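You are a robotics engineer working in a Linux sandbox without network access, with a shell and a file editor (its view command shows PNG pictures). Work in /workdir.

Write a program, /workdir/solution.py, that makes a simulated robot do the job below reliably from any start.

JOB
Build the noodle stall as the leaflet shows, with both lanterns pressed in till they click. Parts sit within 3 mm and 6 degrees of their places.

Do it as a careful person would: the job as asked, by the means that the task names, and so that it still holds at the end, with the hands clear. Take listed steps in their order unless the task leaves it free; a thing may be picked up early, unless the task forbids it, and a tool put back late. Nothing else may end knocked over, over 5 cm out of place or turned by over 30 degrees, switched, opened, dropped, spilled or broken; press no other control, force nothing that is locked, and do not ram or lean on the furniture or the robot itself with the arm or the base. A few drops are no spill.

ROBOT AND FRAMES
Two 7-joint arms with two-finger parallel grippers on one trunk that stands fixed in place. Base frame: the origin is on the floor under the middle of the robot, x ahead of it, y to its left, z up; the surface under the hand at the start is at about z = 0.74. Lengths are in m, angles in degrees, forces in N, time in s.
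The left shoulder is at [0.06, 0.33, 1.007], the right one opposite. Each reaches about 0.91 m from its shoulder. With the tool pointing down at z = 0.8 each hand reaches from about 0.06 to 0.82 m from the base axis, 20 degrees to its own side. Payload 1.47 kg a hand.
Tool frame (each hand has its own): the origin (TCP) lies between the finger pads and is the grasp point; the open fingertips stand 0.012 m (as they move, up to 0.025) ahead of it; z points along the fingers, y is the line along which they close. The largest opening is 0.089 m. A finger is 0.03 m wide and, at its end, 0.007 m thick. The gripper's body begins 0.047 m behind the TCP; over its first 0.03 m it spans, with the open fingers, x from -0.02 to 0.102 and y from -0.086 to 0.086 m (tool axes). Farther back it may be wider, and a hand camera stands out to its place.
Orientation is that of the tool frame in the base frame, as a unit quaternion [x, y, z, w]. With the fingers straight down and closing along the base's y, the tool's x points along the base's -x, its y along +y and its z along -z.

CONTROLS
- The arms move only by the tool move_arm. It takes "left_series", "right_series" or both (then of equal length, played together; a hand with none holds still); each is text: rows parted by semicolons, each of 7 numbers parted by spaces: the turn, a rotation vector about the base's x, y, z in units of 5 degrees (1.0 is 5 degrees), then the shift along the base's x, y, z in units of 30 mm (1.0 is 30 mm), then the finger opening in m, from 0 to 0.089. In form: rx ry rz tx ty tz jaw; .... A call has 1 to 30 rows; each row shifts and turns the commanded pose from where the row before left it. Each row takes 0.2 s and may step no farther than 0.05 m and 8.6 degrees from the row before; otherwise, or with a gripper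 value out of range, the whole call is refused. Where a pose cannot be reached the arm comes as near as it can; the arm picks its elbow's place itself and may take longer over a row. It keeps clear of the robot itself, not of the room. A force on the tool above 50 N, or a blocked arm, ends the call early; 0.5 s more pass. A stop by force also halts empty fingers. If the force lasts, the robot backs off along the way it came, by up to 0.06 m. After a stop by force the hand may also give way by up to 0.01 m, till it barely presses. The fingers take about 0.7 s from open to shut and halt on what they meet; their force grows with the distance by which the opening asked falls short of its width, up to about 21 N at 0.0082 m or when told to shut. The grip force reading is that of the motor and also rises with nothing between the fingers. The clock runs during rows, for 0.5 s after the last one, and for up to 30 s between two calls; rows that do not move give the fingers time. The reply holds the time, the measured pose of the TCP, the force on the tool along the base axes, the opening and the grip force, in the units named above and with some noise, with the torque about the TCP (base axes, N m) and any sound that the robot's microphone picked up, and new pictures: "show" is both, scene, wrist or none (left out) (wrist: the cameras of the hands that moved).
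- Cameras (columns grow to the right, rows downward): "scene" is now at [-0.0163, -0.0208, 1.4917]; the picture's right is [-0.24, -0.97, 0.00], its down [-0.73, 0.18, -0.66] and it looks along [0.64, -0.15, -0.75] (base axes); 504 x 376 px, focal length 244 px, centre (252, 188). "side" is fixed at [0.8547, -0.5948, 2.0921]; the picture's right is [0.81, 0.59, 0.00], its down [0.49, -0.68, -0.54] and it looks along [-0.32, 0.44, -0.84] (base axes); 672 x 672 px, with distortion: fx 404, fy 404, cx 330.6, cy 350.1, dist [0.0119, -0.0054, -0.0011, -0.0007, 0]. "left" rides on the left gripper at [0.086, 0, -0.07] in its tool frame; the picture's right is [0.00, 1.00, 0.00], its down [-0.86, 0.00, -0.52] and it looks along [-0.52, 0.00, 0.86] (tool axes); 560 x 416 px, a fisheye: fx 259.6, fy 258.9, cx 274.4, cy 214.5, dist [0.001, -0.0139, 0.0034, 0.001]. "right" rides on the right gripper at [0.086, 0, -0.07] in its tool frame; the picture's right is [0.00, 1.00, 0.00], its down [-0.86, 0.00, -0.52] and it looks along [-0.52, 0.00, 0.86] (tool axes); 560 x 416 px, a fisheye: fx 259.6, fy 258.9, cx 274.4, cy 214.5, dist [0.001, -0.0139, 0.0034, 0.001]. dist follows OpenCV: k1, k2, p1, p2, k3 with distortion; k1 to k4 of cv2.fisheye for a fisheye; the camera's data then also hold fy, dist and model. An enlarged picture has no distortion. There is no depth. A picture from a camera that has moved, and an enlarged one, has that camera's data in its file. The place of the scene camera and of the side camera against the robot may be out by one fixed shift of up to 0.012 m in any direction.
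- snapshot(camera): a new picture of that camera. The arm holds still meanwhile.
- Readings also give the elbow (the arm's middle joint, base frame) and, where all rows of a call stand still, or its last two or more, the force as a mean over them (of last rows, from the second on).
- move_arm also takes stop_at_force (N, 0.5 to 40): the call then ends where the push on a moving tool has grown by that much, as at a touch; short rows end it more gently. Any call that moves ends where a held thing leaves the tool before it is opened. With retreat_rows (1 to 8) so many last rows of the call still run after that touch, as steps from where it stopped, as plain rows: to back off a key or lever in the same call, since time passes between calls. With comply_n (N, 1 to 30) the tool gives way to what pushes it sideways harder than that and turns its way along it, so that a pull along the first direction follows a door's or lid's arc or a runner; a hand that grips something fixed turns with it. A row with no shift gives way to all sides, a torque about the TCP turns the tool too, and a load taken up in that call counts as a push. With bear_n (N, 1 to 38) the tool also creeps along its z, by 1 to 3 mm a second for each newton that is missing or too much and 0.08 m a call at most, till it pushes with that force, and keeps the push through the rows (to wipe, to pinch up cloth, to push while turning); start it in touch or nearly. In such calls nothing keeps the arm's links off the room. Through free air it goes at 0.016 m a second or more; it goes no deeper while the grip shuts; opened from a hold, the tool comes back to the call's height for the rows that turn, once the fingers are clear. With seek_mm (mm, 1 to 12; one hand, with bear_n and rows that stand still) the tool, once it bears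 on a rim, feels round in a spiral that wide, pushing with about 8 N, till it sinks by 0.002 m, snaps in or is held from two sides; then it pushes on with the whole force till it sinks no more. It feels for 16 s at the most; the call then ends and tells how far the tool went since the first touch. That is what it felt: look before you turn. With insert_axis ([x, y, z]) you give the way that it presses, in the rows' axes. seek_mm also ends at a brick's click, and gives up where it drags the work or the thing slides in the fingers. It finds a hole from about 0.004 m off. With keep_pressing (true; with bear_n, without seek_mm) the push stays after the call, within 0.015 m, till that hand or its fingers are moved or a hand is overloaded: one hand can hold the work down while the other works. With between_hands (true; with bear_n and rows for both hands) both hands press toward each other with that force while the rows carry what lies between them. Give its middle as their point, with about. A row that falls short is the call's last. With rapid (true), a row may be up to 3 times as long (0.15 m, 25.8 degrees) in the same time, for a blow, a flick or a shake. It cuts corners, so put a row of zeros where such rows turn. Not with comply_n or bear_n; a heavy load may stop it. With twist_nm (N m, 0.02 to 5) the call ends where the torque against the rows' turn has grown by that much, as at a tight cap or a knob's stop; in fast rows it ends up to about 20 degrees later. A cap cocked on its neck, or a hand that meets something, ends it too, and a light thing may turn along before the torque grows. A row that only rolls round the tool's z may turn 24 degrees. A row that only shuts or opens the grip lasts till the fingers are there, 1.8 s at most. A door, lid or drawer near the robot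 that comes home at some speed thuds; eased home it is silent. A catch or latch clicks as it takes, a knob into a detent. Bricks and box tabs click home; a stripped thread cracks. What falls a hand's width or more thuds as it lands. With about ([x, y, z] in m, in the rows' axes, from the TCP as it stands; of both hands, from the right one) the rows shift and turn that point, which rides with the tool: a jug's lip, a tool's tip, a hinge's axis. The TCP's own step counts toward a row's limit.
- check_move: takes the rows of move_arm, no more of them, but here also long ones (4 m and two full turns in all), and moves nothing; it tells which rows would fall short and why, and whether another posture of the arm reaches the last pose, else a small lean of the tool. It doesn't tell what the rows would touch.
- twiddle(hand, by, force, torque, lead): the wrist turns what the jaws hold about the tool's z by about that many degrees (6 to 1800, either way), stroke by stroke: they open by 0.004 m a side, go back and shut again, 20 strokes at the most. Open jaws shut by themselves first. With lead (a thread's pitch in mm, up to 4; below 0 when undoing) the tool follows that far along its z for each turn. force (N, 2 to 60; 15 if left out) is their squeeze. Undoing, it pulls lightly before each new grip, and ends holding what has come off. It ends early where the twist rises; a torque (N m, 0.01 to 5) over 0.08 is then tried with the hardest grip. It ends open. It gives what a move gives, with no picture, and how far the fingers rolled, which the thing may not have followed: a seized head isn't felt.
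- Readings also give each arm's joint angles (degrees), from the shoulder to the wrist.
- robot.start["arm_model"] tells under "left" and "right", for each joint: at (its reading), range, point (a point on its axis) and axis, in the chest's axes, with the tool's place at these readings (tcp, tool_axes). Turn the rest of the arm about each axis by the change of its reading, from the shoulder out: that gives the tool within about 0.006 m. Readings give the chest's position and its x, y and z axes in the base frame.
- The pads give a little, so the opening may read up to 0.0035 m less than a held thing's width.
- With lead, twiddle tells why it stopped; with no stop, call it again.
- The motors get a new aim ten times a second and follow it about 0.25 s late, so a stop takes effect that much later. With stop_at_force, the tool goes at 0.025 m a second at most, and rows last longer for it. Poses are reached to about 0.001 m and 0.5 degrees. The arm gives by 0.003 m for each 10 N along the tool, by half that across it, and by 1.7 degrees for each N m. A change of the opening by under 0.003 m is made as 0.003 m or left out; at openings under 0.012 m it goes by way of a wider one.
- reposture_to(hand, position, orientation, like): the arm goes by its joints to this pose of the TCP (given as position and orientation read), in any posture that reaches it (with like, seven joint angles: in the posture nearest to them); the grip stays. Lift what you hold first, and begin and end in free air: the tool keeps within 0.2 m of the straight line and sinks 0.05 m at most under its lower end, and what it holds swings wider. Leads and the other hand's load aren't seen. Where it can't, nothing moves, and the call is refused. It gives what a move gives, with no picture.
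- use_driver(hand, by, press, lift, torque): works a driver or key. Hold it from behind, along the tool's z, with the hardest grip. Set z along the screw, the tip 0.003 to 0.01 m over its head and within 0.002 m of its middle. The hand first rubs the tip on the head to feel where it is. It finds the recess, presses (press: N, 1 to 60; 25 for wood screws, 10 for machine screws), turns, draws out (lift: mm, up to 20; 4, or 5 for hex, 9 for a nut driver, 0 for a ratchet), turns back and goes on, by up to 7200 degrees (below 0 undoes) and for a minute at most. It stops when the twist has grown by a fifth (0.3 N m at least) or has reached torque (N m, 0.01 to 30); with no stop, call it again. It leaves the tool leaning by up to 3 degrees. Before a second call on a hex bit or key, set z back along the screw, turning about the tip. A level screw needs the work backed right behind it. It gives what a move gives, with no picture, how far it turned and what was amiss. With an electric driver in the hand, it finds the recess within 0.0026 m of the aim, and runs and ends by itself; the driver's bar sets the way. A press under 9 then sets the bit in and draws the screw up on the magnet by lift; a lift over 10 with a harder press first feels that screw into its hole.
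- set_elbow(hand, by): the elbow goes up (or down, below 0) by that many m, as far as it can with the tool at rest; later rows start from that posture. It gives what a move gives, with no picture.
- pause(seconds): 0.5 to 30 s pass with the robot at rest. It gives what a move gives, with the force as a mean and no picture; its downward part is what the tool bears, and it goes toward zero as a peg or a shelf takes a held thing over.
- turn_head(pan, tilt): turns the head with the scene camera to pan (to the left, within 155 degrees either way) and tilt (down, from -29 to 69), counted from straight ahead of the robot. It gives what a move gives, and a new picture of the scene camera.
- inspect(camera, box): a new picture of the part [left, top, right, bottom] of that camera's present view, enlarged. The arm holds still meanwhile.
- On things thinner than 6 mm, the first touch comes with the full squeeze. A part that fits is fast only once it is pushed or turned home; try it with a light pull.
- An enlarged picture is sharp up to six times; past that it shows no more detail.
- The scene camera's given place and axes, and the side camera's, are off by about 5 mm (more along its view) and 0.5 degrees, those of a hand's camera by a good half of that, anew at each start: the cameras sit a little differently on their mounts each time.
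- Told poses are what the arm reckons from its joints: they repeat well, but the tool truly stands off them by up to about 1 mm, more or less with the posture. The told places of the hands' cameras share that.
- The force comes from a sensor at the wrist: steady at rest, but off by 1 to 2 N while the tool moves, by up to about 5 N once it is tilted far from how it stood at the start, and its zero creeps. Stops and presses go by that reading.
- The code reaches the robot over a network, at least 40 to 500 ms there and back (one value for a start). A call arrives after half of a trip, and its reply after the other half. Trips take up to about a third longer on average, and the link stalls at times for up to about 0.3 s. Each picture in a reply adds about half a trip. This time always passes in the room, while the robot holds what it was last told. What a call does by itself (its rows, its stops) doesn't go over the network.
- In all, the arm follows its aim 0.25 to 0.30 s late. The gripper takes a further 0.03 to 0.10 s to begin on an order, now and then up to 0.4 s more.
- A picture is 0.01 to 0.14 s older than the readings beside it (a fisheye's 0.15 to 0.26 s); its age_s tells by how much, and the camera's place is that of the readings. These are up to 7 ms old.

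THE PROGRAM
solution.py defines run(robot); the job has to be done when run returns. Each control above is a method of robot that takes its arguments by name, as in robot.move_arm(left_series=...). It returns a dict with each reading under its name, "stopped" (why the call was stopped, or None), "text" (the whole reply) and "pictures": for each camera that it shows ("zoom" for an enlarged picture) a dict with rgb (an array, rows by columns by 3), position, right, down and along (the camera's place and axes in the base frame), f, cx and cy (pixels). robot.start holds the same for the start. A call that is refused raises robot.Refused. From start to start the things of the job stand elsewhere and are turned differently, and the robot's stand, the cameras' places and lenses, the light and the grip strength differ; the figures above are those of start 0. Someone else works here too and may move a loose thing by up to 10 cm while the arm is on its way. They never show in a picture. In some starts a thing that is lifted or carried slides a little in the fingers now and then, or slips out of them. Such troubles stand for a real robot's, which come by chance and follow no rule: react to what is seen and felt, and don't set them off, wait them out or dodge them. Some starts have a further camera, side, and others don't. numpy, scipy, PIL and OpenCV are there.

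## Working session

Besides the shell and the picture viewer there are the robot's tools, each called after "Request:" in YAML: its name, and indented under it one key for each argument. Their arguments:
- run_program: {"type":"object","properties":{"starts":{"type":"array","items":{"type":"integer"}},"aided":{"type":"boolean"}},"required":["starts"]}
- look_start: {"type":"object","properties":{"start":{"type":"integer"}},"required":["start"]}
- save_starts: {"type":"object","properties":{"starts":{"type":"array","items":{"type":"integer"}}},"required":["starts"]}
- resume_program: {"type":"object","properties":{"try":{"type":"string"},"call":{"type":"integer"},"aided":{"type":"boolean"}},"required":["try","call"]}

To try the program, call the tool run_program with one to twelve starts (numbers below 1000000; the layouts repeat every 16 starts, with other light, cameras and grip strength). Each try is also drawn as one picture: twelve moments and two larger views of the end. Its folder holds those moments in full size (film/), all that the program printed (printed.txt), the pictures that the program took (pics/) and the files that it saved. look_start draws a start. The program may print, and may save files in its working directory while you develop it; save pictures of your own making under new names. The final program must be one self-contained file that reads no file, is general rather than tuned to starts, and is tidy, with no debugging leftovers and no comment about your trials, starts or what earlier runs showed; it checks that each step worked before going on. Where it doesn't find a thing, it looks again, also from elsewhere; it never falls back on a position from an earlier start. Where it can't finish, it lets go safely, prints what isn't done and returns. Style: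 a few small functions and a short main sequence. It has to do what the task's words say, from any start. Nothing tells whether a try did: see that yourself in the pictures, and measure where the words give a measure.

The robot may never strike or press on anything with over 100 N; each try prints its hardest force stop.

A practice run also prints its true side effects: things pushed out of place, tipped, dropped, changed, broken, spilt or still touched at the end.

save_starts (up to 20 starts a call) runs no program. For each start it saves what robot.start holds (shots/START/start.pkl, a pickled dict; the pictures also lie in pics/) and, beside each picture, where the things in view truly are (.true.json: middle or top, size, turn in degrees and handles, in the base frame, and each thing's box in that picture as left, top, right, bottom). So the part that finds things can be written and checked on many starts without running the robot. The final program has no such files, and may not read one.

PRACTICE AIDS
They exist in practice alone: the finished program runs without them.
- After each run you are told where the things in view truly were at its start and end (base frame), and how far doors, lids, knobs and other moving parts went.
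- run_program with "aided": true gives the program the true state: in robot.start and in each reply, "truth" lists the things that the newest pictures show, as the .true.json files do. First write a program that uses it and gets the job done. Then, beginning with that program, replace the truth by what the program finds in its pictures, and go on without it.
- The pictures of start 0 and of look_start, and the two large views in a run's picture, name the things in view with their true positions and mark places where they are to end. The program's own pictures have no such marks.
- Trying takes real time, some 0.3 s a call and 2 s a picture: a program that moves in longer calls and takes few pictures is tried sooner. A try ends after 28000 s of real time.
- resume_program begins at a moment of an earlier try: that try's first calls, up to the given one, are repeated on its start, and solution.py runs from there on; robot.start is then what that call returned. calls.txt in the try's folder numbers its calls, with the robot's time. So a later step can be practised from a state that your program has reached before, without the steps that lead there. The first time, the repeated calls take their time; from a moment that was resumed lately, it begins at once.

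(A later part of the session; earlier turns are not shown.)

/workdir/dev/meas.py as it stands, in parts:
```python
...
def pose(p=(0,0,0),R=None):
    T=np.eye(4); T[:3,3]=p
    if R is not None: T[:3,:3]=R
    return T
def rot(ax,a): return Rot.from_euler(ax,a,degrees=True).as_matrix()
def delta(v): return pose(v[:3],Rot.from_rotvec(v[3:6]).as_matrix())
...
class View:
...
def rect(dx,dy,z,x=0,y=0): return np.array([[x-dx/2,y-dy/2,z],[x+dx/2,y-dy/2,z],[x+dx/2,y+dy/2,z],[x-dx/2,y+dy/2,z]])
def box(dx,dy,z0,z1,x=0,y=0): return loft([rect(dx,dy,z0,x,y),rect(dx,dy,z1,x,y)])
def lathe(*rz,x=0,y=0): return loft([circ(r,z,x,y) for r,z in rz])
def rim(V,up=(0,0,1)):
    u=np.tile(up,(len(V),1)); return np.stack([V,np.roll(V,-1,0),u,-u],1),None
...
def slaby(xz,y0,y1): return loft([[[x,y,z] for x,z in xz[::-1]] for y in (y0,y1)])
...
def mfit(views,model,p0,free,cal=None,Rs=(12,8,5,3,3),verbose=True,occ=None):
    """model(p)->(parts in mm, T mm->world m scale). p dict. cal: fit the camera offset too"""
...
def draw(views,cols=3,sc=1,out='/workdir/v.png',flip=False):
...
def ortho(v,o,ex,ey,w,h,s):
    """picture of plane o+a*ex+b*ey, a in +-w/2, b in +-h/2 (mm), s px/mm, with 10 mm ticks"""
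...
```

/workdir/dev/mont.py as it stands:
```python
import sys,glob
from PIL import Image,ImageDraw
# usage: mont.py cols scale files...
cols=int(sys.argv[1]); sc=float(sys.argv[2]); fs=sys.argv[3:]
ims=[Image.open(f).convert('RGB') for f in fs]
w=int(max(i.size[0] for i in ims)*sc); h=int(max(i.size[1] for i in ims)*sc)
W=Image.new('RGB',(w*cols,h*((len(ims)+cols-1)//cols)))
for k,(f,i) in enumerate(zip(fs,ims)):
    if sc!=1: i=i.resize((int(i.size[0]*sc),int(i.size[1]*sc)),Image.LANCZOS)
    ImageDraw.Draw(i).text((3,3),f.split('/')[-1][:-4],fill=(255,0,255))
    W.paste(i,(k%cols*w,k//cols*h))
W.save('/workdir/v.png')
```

Request:
run_program:
  starts: [5]

```text
start 5: the program ran to its end; ended at 153 s after 97 calls; force stops 0; side effects: none; picture: runs/008_start5/film.png
truly, at the start (base frame, m): stall post middle [0.53, -0.372, 0.817], turned -90.0 degrees; stall post middle [0.53, -0.432, 0.817], turned -90.0 degrees; stall post middle [0.53, -0.492, 0.817], turned -90.0 degrees; stall post middle [0.53, -0.552, 0.817], turned -90.0 degrees; peg stool middle [0.489, -0.373, 0.77], turned -19.0 degrees; peg stool middle [0.651, -0.517, 0.761], turned -69.0 degrees; peg stool middle [0.547, -0.62, 0.77], turned -47.0 degrees; menu wall middle [0.36, 0.093, 0.803], turned -90.0 degrees; window wall middle [0.312, 0.143, 0.788], turned -90.0 degrees; window wall middle [0.312, 0.043, 0.788], turned -90.0 degrees; counter block middle [0.324, -0.202, 0.775], turned -90.0 degrees; counter plank middle [0.265, -0.202, 0.762], turned -90.0 degrees; noodle pot middle [0.274, -0.421, 0.764], turned 101.0 degrees; gable beam middle [0.415, -0.432, 0.774], turned 0.0 degrees; gable beam middle [0.365, -0.432, 0.774], turned 0.0 degrees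; shop curtain middle [0.312, -0.477, 0.77], turned -90.0 degrees
truly, at the end (base frame, m): stall post middle [0.53, -0.372, 0.817], turned -90.0 degrees; stall post middle [0.53, -0.432, 0.817], turned -90.0 degrees; stall post middle [0.53, -0.492, 0.817], turned -93.0 degrees; stall post middle [0.53, -0.552, 0.817], turned -90.0 degrees; peg stool middle [0.489, -0.373, 0.77], turned -19.0 degrees; peg stool middle [0.651, -0.517, 0.761], turned -69.0 degrees; peg stool middle [0.547, -0.62, 0.77], turned -47.0 degrees; menu wall middle [0.361, 0.094, 0.803], turned -90.0 degrees; window wall middle [0.312, 0.143, 0.788], turned -90.0 degrees; window wall middle [0.311, 0.043, 0.788], turned -90.0 degrees; counter block middle [0.324, -0.202, 0.775], turned -90.0 degrees; counter plank middle [0.265, -0.202, 0.762], turned -90.0 degrees; noodle pot middle [0.274, -0.421, 0.764], turned 101.0 degrees; gable beam middle [0.415, -0.432, 0.774], turned 0.0 degrees; gable beam middle [0.365, -0.432, 0.774], turned 0.0 degrees; shop curtain middle [0.312, -0.477, 0.77], turned -90.0 degrees
post [-9.9, -19.2, -14.8, 130.1, -5.1, 68.5, -22.1] 4.1 [ 0.3998 -0.4998  0.9999]
G [[0.4201, 0.1005, 1.0496], [-0.1, 0.3, 0.4], [-0.04, 0.0, 0.0], 0.0888, 0.1, 29.4] [1.0, 0.001, 0.0, 0.001]
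G [[0.42, 0.1004, 1.05], [-0.2, 0.0, 0.2], [0.0, -0.03, 0.0], 0.0888, 0.0, 33.6] [-0.707, 0.708, -0.001, 0.001]
G [[0.42, 0.1004, 1.05], [-0.2, 0.1, 0.3], [-0.02, -0.04, 0.0], 0.0396, 0.1, 36.0] [-0.707, 0.708, -0.001, 0.001]
G [[0.42, 0.1004, 1.05], [-0.1, 0.1, 0.3], [-0.03, -0.03, 0.01], 0.0056, 0.0, 38.4] [-0.707, 0.708, -0.001, 0.001]
stopped stopped in row 4 (left hand): the force on the tool changed by as much as was asked; the commanded pose now lies on the row's line, as far along as the tool got
  miss [ 1.8 -0.2  8.5] 0.6 []
roof [[0.4657, 0.0853, 0.8236], [0.1, 1.2, 1.9], [0.0, -0.01, 0.01], 0.0, 22.7, 51.0]
  miss [-1.7  0.6 -1.4] 0.62 []
[[0.4199, 0.0996, 1.0516], [0.1, 0.0, 0.2], [-0.01, 0.02, 0.0], 0.0, 22.9, 56.9]
  miss [ 0.5 -0.9  1.8] 0.34 []
stopped stopped in row 4 (left hand): the force on the tool changed by as much as was asked; the commanded pose now lies on the row's line, as far along as the tool got
  miss [-0.8  0.5  7. ] 0.0 []
menu [[0.3605, 0.0932, 0.8525], [-0.2, 0.1, 0.2], [-0.01, -0.04, 0.01], 0.004, 25.8, 78.1]
[[0.4206, 0.0999, 1.051], [0.0, 0.1, -0.1], [-0.02, -0.01, 0.0], 0.004, 25.3, 84.0]
win [[0.3125, 0.043, 0.831], [-0.1, 0.2, 0.1], [-0.03, -0.03, 0.0], 0.004, 25.9, 100.3]
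  miss [ 1.  -0.1  1.9] 0.26 []
[[0.421, 0.0999, 1.0519], [-0.1, 0.1, -0.1], [-0.01, -0.03, 0.0], 0.004, 25.9, 106.3]
stopped stopped in row 3 (left hand): the force on the tool changed by as much as was asked; the commanded pose now lies on the row's line, as far along as the tool got
  miss [-1.1 -0.1 14.9] 0.2 []
sign [[0.2643, 0.0926, 0.8059], [0.3, 0.2, 0.0], [-0.02, 0.01, 0.01], 0.004, 25.7, 122.5]
[[0.4209, 0.0999, 1.0508], [0.0, 0.1, -0.1], [-0.02, 0.0, 0.01], 0.004, 25.7, 128.8]
```

```bash
cd /workdir; R=$(ls -d runs/* | tail -1); F=($(ls $R/pics/*zoom.png)); echo $R ${#F[@]} ${F[@]##*/};  python3 dev/mont.py 5 0.7 ${F[@]}
```

```text
runs/008_start5 22 004_zoom.png 006_zoom.png 009_zoom.png 017_zoom.png 021_zoom.png 024_zoom.png 028_zoom.png 040_zoom.png 041_zoom.png 044_zoom.png 048_zoom.png 064_zoom.png 065_zoom.png 067_zoom.png 083_zoom.png 084_zoom.png 087_zoom.png 102_zoom.png 103_zoom.png 106_zoom.png 117_zoom.png 119_zoom.png
```

View /workdir/v.png

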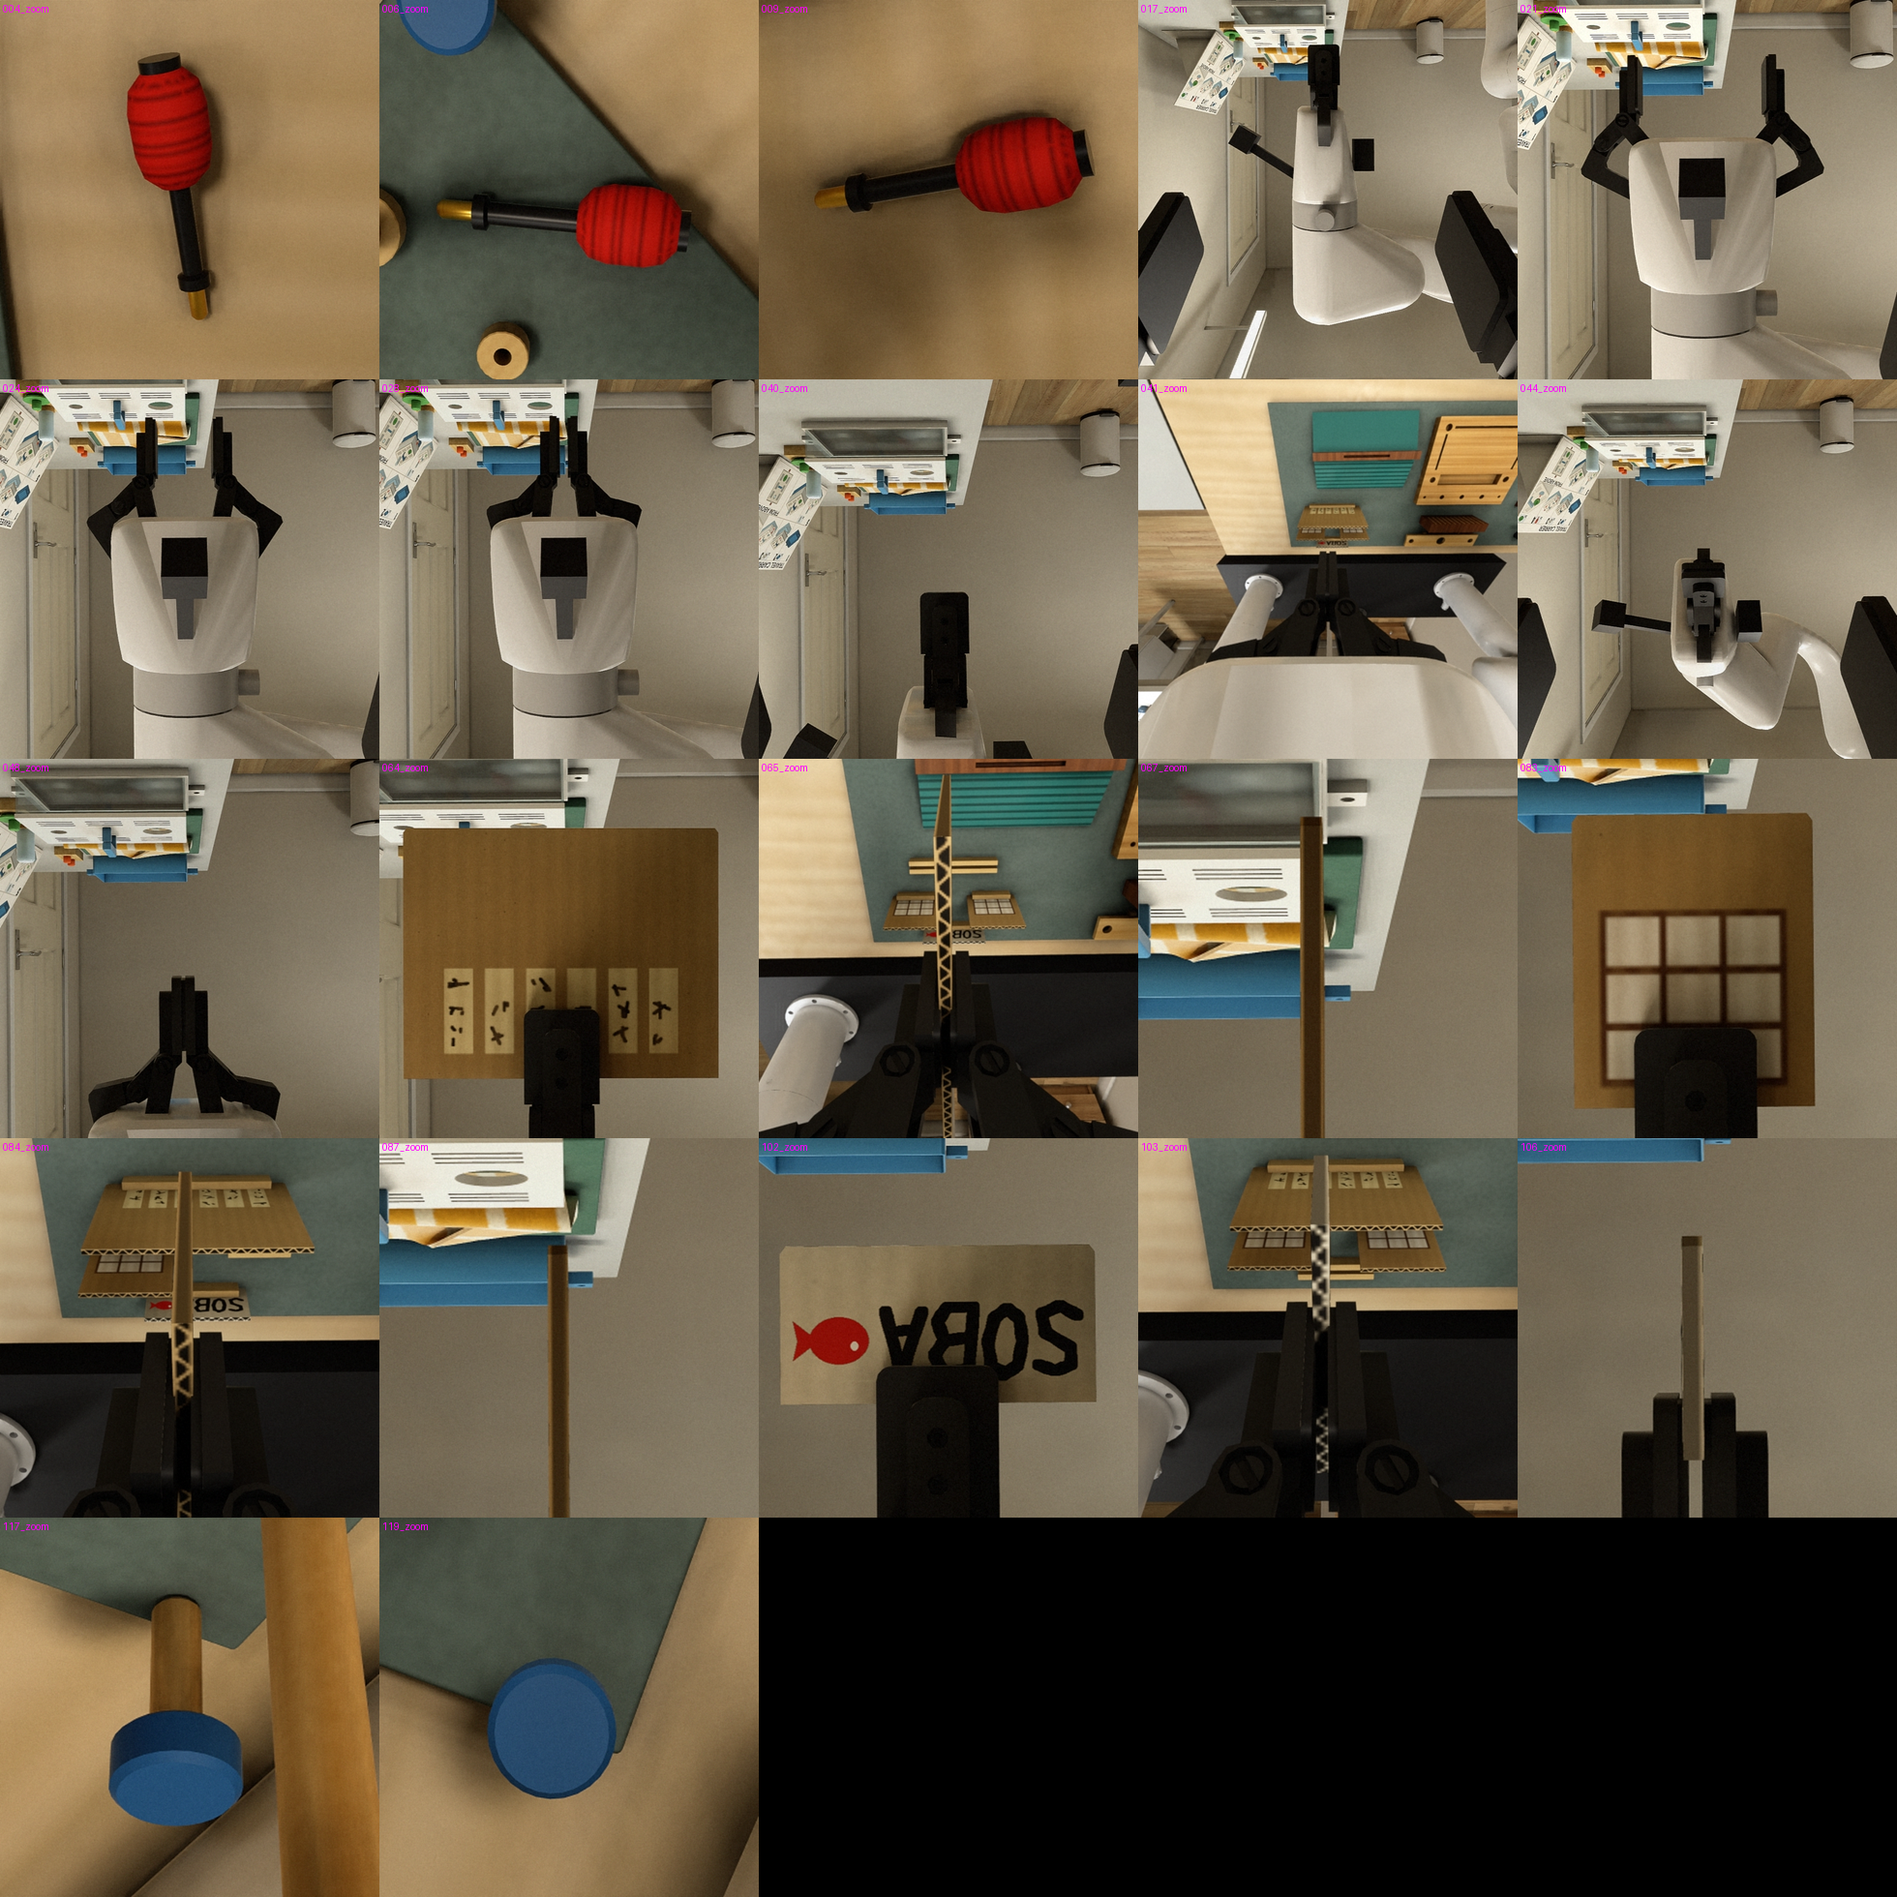

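```bash
cd /workdir/dev; cat > m4.py <<'E'
from meas import *
cal={'c0':2.666,'c1':0.903,'c2':-0.266,'c3':-0.099,'c4':0.1595,'c5':0.159}
D=delta(np.array(list(cal.values()))*[.001,.001,.001,.01745,.01745,.01745])
def V(run,s):
    vs=[View(f'/workdir/runs/{run}/pics/{n}_zoom.png') for n in s.split()]
    for v in vs: v.T=v.T0@D
    return vs
if __name__=='__main__':
    S=np.array([0.42,0.1004,1.05])
    ims=[ortho(v,S+[0,0,0.07],[1,0,0],[0,0,1],220,220,2.4) for v in V('008_start5','017 021 024 028')]
    a=np.concatenate(ims,1)
    v=V('008_start5','004')[0]
    i1=ortho(v,[0.385,-0.688,0.748],[1,0,0],[0,1,0],120,60,8.8)
    v=V('008_start5','102')[0]
    i2=ortho(v,[0.42,0.1,1.02],[1,0,0],[0,0,1],120,60,8.8)
    Image.fromarray(np.concatenate([a,np.concatenate([i1,i2],1)],0)).save('/workdir/v.png')
    def T(p): return pose(np.array([p['X'],p['Y'],p['Z']])/1000,rot('z',p['A']))
    def roof(p):
        l=p['l']/2
        return [slaby([(s*p['w'],p['z0']),(s*p['w']+s*p['t']*.4,p['z0']+p['t']),(0,p['z1']+p['t']*1.1),(0,p['z1'])][::s],-l,l) for s in(-1,1)]+[box(p['rw'],p['rl'],p['r0'],p['r1']),rim(rect(p['sw'],p['sl'],p['r1']))]
    p=dict(X=465,Y=85,Z=749,A=0,l=200,w=70,z0=0,t=3,z1=34,rw=12,rl=200,r0=34,r1=50,sw=4.5,sl=85); fr=[k for k in p if k!='Z']; p.update(cal)
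    vs=V('004_start5','123 130 091 098 126 094')
    p=mfit(vs,lambda p:(roof(p),T(p)),p,fr,Rs=(12,8,5,3,3)); draw(vs[:4],4,out='/workdir/v1.png')
E
python3 m4.py
```

```text
X=466.29 Y=83.18 A=-0.18 l=200.15 w=72.00 z0=3.55 t=-0.00 z1=34.52 rw=13.92 rl=199.76 r0=30.00 r1=49.54 sw=4.48 sl=85.28 
   med px [0.38, 0.17, 0.17, 0.21, 0.18, 0.12]
```

View /workdir/v.png

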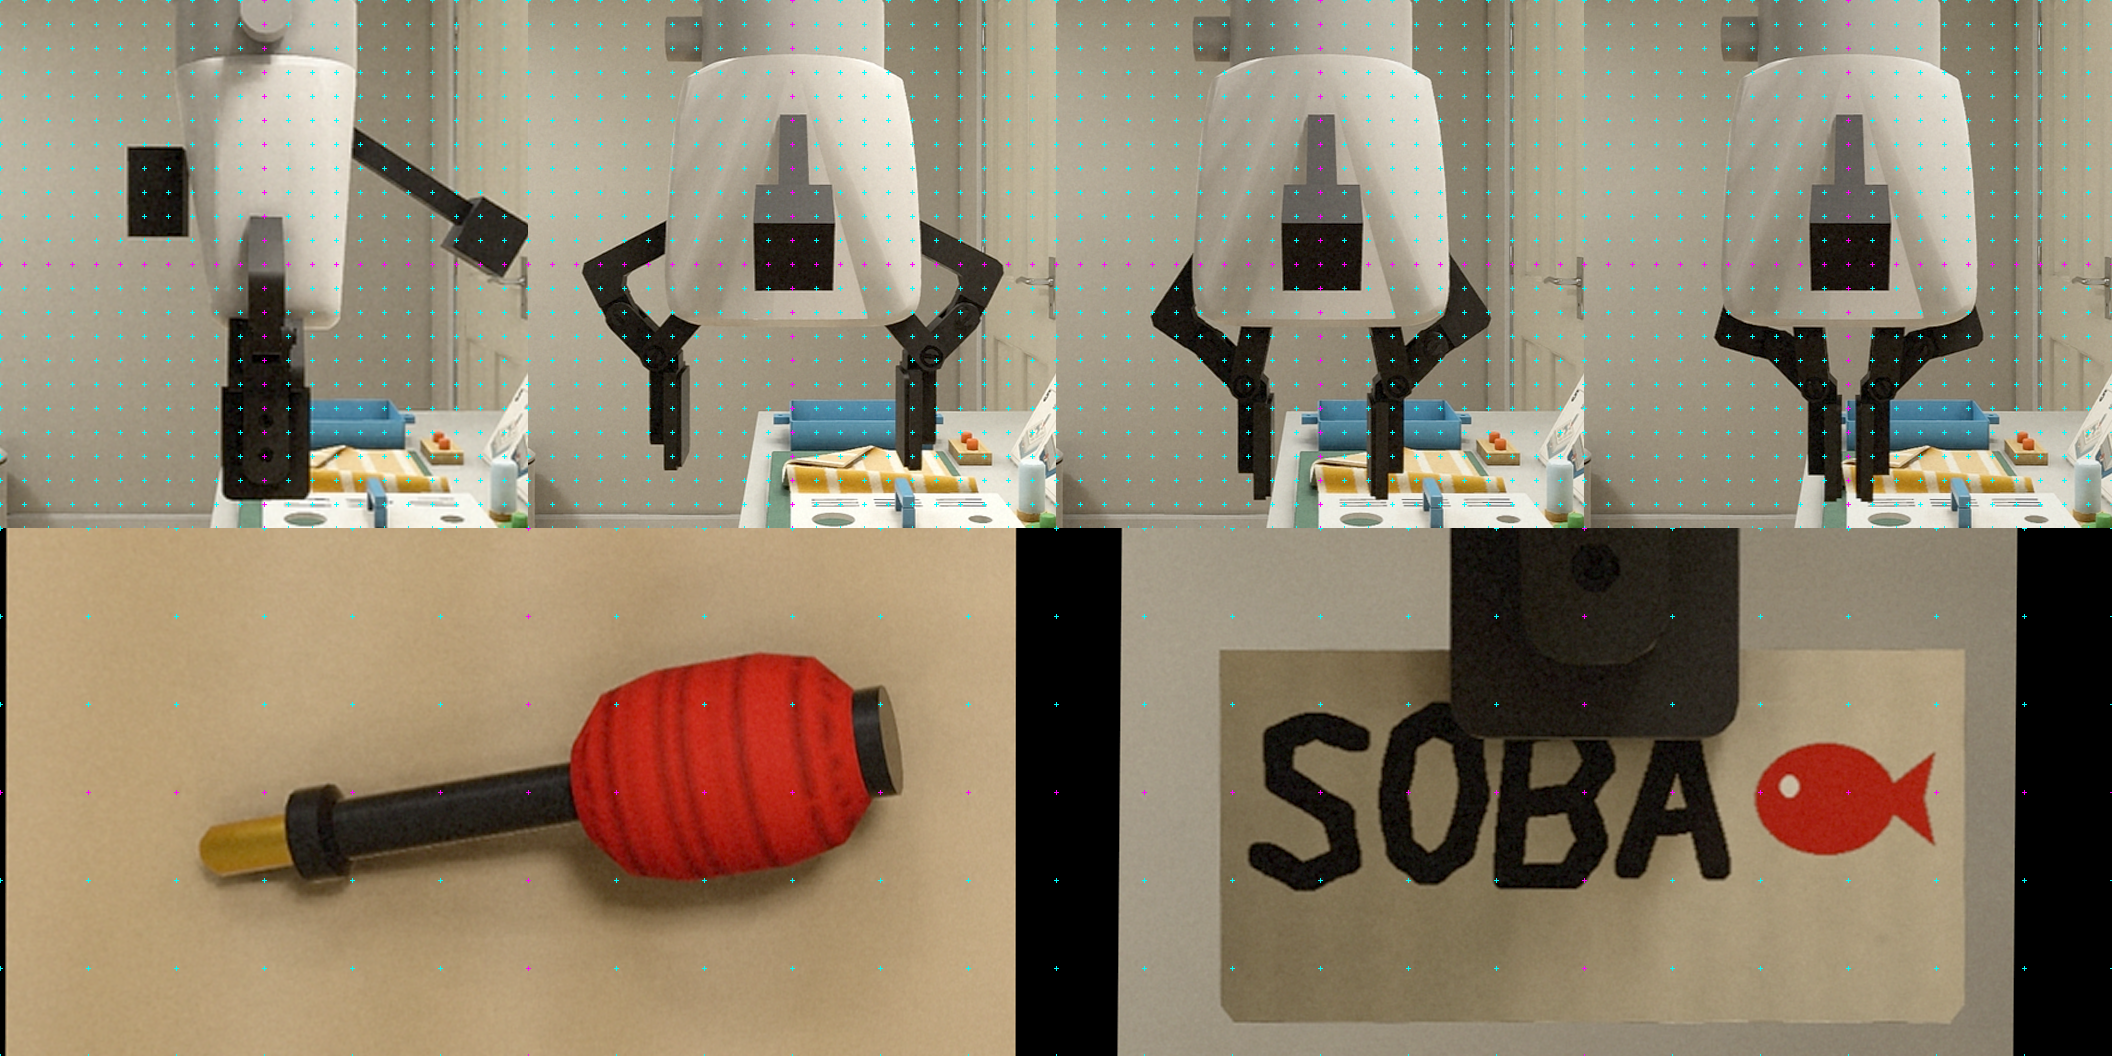

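View /workdir/v1.png

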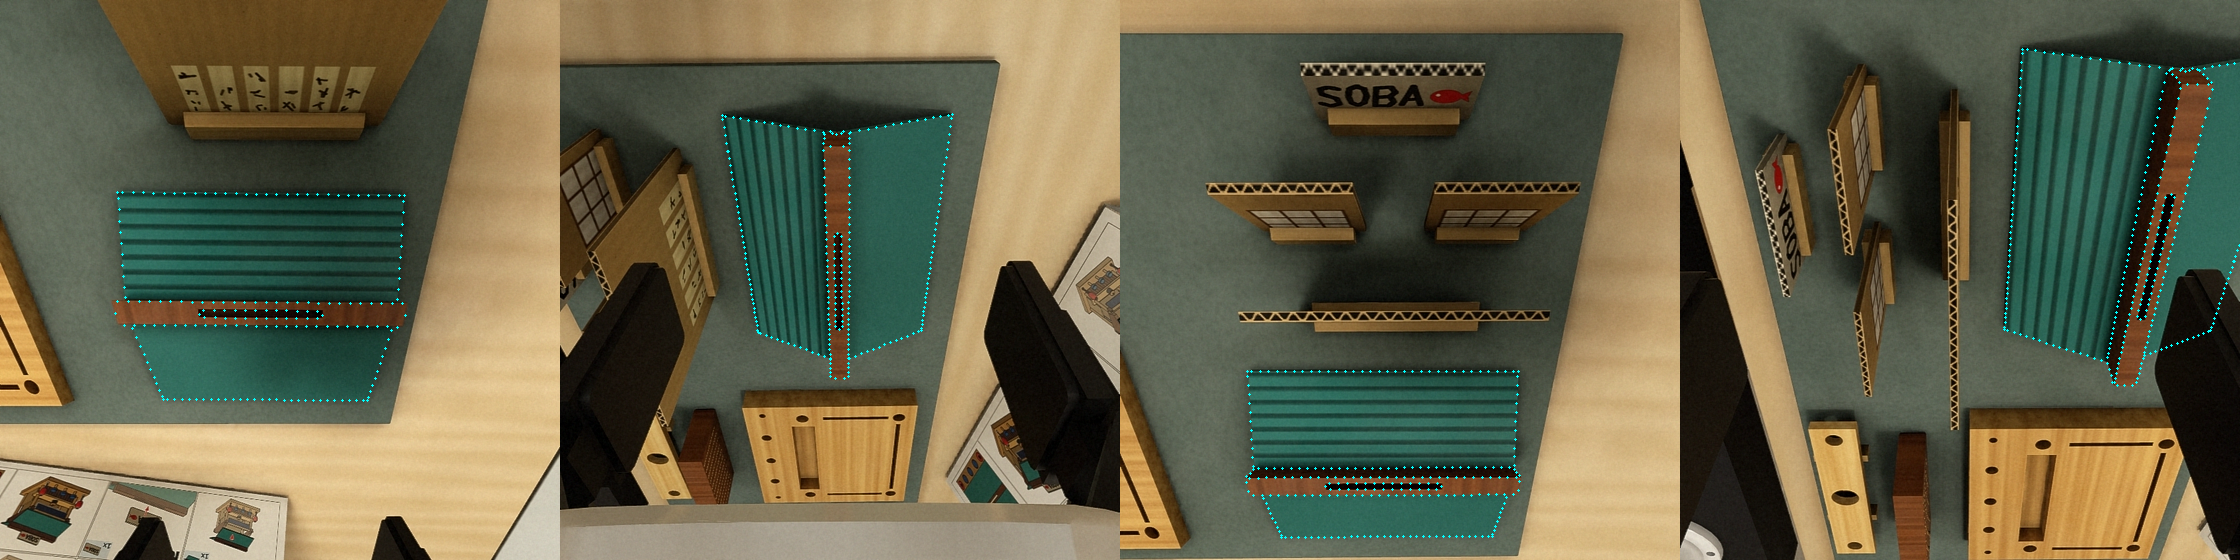

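```bash
cd /workdir/dev; cat > m5.py <<'E'
from m4 import *
vs=V('004_start5','091')+[View('/workdir/runs/008_start5/pics/041_zoom.png')]
ims=[ortho(v,[0.465,0.085,0.7985],[0,-1,0],[1,0,0],300,200,2) for v in vs]
import glob
fs=sorted(glob.glob('/workdir/runs/008_start5/film/*.png')); print(fs)
Image.fromarray(np.concatenate(ims,1)).save('/workdir/v.png')
def T(p): return pose(np.array([p['X'],p['Y'],p['Z']])/1000,rot('z',p['A'])@rot('y',p['B']))
def lant(p): return [lathe((p['r0'],0),(p['r1'],p['z1']),(p['r1'],p['z2'])),lathe((p['r2'],p['z2']),(p['r2'],p['z3'])),lathe((p['r3'],p['z3']),(p['r3'],p['z4'])),
   lathe((p['b0'],p['z4']),(p['b1'],p['z5']),(p['b2'],p['z6']),(p['b2'],p['z4']+p['z9']-p['z6']),(p['b1'],p['z4']+p['z9']-p['z5']),(p['b0'],p['z9'])),lathe((p['r4'],p['z9']),(p['r4'],p['z10']))]
p=dict(X=348,Y=-694.5,Z=743.3,A=9.5,B=83,r0=1.7,r1=3,z1=1.5,z2=11,r2=5.5,z3=15,r3=4,z4=44,b0=7,b1=10.5,z5=49,b2=12,z6=55,z9=76,r4=6,z10=79); fr=list(p); p.update(cal)
vs=V('008_start5','004 009')
p=mfit(vs,lambda p:(lant(p),T(p)),p,list('XYZAB'),Rs=(20,12,8))
p=mfit(vs,lambda p:(lant(p),T(p)),p,fr,Rs=(12,8,5,3,3)); show=vs
def T(p): return pose(np.array([p['X'],p['Y'],p['Z']])/1000)
p=dict(X=547,Y=-620,Z=749,r0=3.7,h0=1.5,r=5,h1=33,r2=12,h2=40.5,r3=10.8,h3=42); fr=[k for k in p if k!='Z']; p.update(cal)
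vs=V('008_start5','117 119')
p=mfit(vs,lambda p:([lathe((p['r0'],0),(p['r'],p['h0']),(p['r'],p['h1'])),lathe((p['r2'],p['h1']),(p['r2'],p['h2']),(p['r3'],p['h3']))],T(p)),p,fr,Rs=(12,8,5,3,3))
draw(show+vs[:1],3,out='/workdir/v1.png')
E
python3 m5.py; cd ..; python3 dev/mont.py 1 1 v.png v1.png
```

```text
['/workdir/runs/008_start5/film/00_0s.png', '/workdir/runs/008_start5/film/01_15s.png', '/workdir/runs/008_start5/film/02_26s.png', '/workdir/runs/008_start5/film/03_38s.png', '/workdir/runs/008_start5/film/04_52s.png', '/workdir/runs/008_start5/film/05_65s.png', '/workdir/runs/008_start5/film/06_84s.png', '/workdir/runs/008_start5/film/07_96s.png', '/workdir/runs/008_start5/film/08_110s.png', '/workdir/runs/008_start5/film/09_124s.png', '/workdir/runs/008_start5/film/10_140s.png', '/workdir/runs/008_start5/film/11_153s.png']
X=348.32 Y=-693.53 Z=745.81 A=7.90 B=84.22 
   med px [2.12, 1.74]
X=347.57 Y=-694.72 Z=743.65 A=8.94 B=82.24 r0=2.78 r1=2.68 z1=0.10 z2=11.48 r2=5.31 z3=15.30 r3=3.24 z4=45.34 b0=5.89 b1=10.26 z5=49.05 b2=11.91 z6=55.31 z9=77.44 r4=6.01 z10=80.48 
   med px [0.26, 0.24]
X=547.90 Y=-620.36 r0=4.51 h0=0.42 r=4.93 h1=32.14 r2=11.96 h2=40.29 r3=10.62 h3=41.88 
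   med px [0.26, 1.42]
```

View /workdir/v.png

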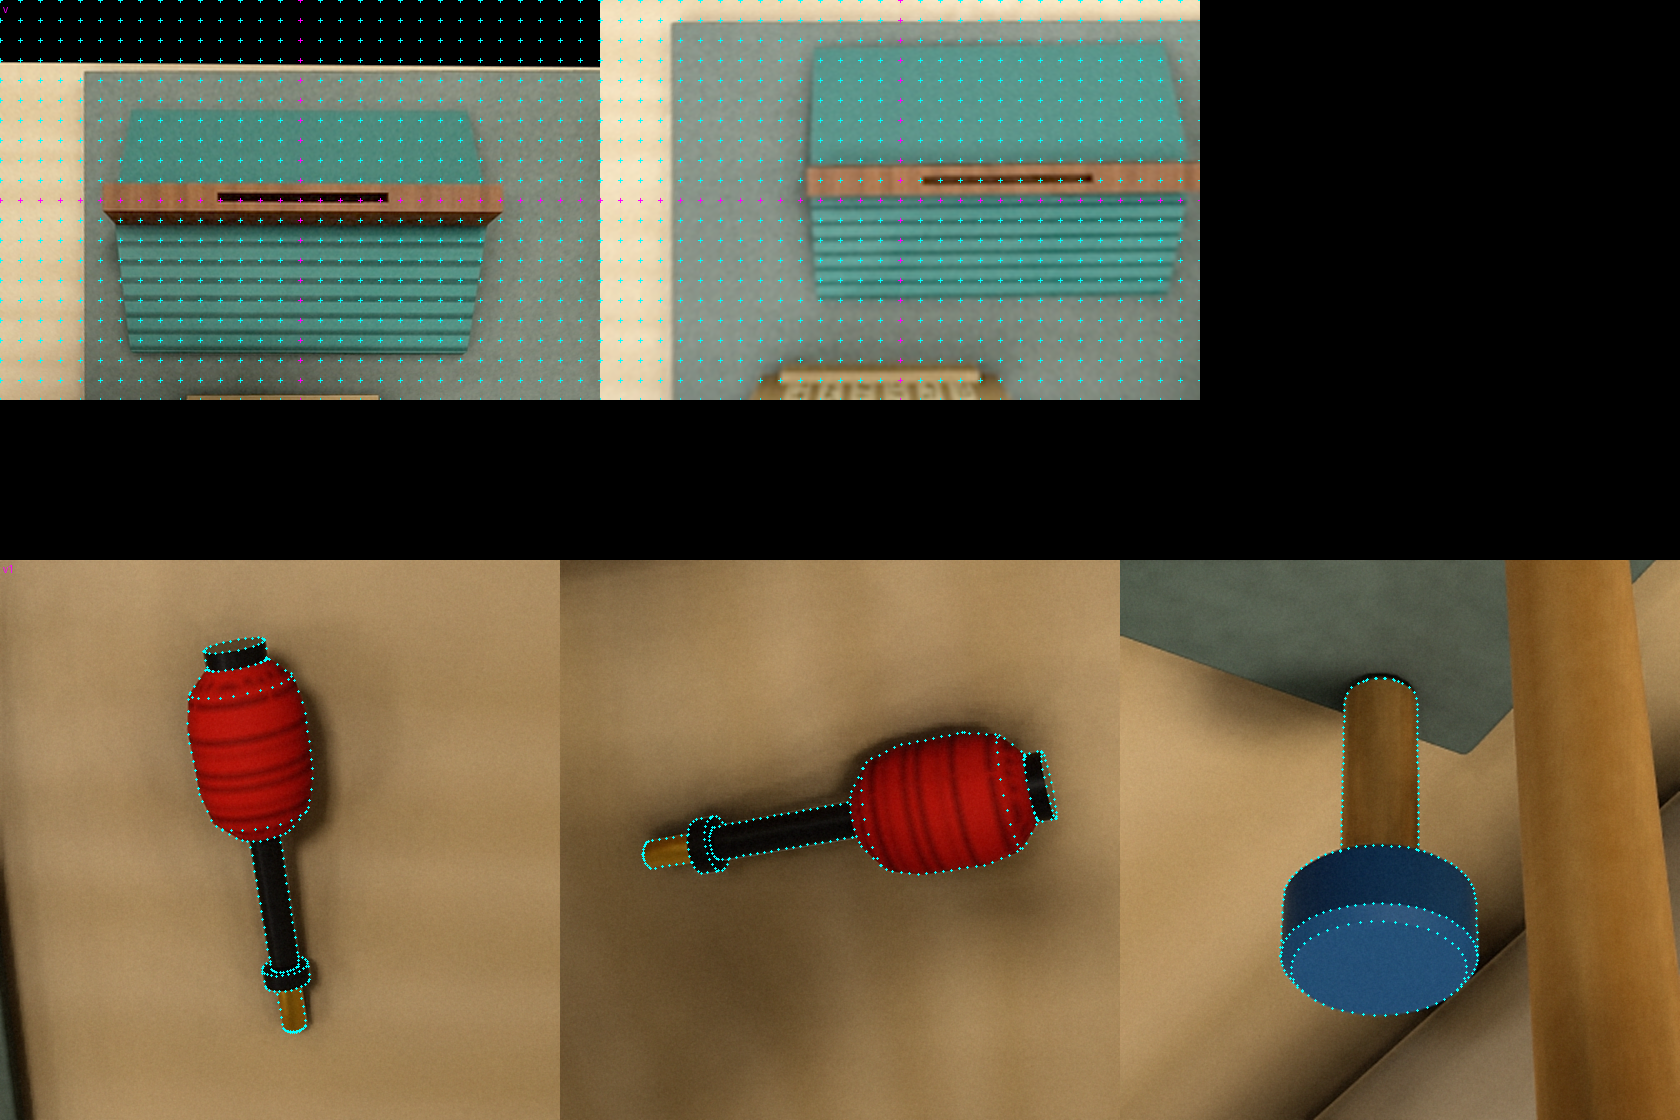

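```bash
cd /workdir
python3 - <<'E'
import pickle,numpy as np
from scipy.spatial.transform import Rotation as Rot
for s in range(16):
    d=pickle.load(open(f'/workdir/shots/{s}/start.pkl','rb'))
    o=[]
    for h in('left','right'):
        p=d['pictures'][h]; R=Rot.from_quat(d[h+'_orientation']).as_matrix()
        a=R.T@p['along']
        o+=[np.round(R.T@(p['position']-d[h+'_position'])*1000,1),round(np.degrees(np.arctan2(-a[0],a[2])),2),p['f'],p['cx'],p['cy'],p['rgb'].shape[:2]]
    print(s,*o)
E
```

```text
0 [ 86.3  -0.8 -70.2] 31.08 259.6 274.4 214.5 (416, 560) [ 85.6   0.2 -69.9] 31.06 259.6 274.4 214.5 (416, 560)
1 [ 86.3   0.8 -69.8] 31.13 259.6 274.4 214.5 (416, 560) [ 86.7   0.1 -70. ] 31.09 259.6 274.4 214.5 (416, 560)
2 [ 85.9   0.5 -70.1] 31.09 259.6 274.4 214.5 (416, 560) [ 87.1   0.7 -69.7] 31.18 259.6 274.4 214.5 (416, 560)
3 [ 86.    0.4 -70. ] 31.07 259.6 274.4 214.5 (416, 560) [ 86.6   0.2 -69.8] 31.17 259.6 274.4 214.5 (416, 560)
4 [ 87.   -0.2 -70.5] 31.16 259.6 274.4 214.5 (416, 560) [ 86.3  -0.4 -69.5] 31.13 259.6 274.4 214.5 (416, 560)
5 [ 86.8  -0.1 -70.2] 31.05 259.6 274.4 214.5 (416, 560) [ 85.8  -0.3 -69.9] 31.01 259.6 274.4 214.5 (416, 560)
6 [ 86.6  -0.3 -70. ] 31.16 259.6 274.4 214.5 (416, 560) [ 85.8  -0.2 -69.8] 31.16 259.6 274.4 214.5 (416, 560)
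7 [ 86.4   0.3 -70. ] 31.08 259.6 274.4 214.5 (416, 560) [ 86.5  -0.5 -70.1] 31.05 259.6 274.4 214.5 (416, 560)
8 [ 86.2  -0.5 -70.2] 31.11 259.6 274.4 214.5 (416, 560) [ 85.3   0.3 -69.8] 31.18 259.6 274.4 214.5 (416, 560)
9 [ 86.2  -0.2 -70.1] 31.03 259.6 274.4 214.5 (416, 560) [ 85.8  -0.1 -69.9] 31.0 259.6 274.4 214.5 (416, 560)
10 [ 85.5   0.  -70.5] 31.19 259.6 274.4 214.5 (416, 560) [ 86.1   0.9 -69.7] 31.13 259.6 274.4 214.5 (416, 560)
11 [ 85.9   0.4 -70. ] 31.02 259.6 274.4 214.5 (416, 560) [ 86.2   0.8 -69.9] 31.07 259.6 274.4 214.5 (416, 560)
12 [ 86.6   0.5 -70.1] 31.11 259.6 274.4 214.5 (416, 560) [ 87.7  -0.5 -69.1] 31.18 259.6 274.4 214.5 (416, 560)
13 [ 86.2   0.5 -70.4] 31.29 259.6 274.4 214.5 (416, 560) [ 86.7  -0.1 -70. ] 31.2 259.6 274.4 214.5 (416, 560)
14 [ 87.    0.5 -70. ] 31.16 259.6 274.4 214.5 (416, 560) [ 86.7  -0.4 -69.6] 31.15 259.6 274.4 214.5 (416, 560)
15 [ 85.6  -0.8 -69.3] 31.16 259.6 274.4 214.5 (416, 560) [ 85.9   0.  -69.8] 31.16 259.6 274.4 214.5 (416, 560)
```

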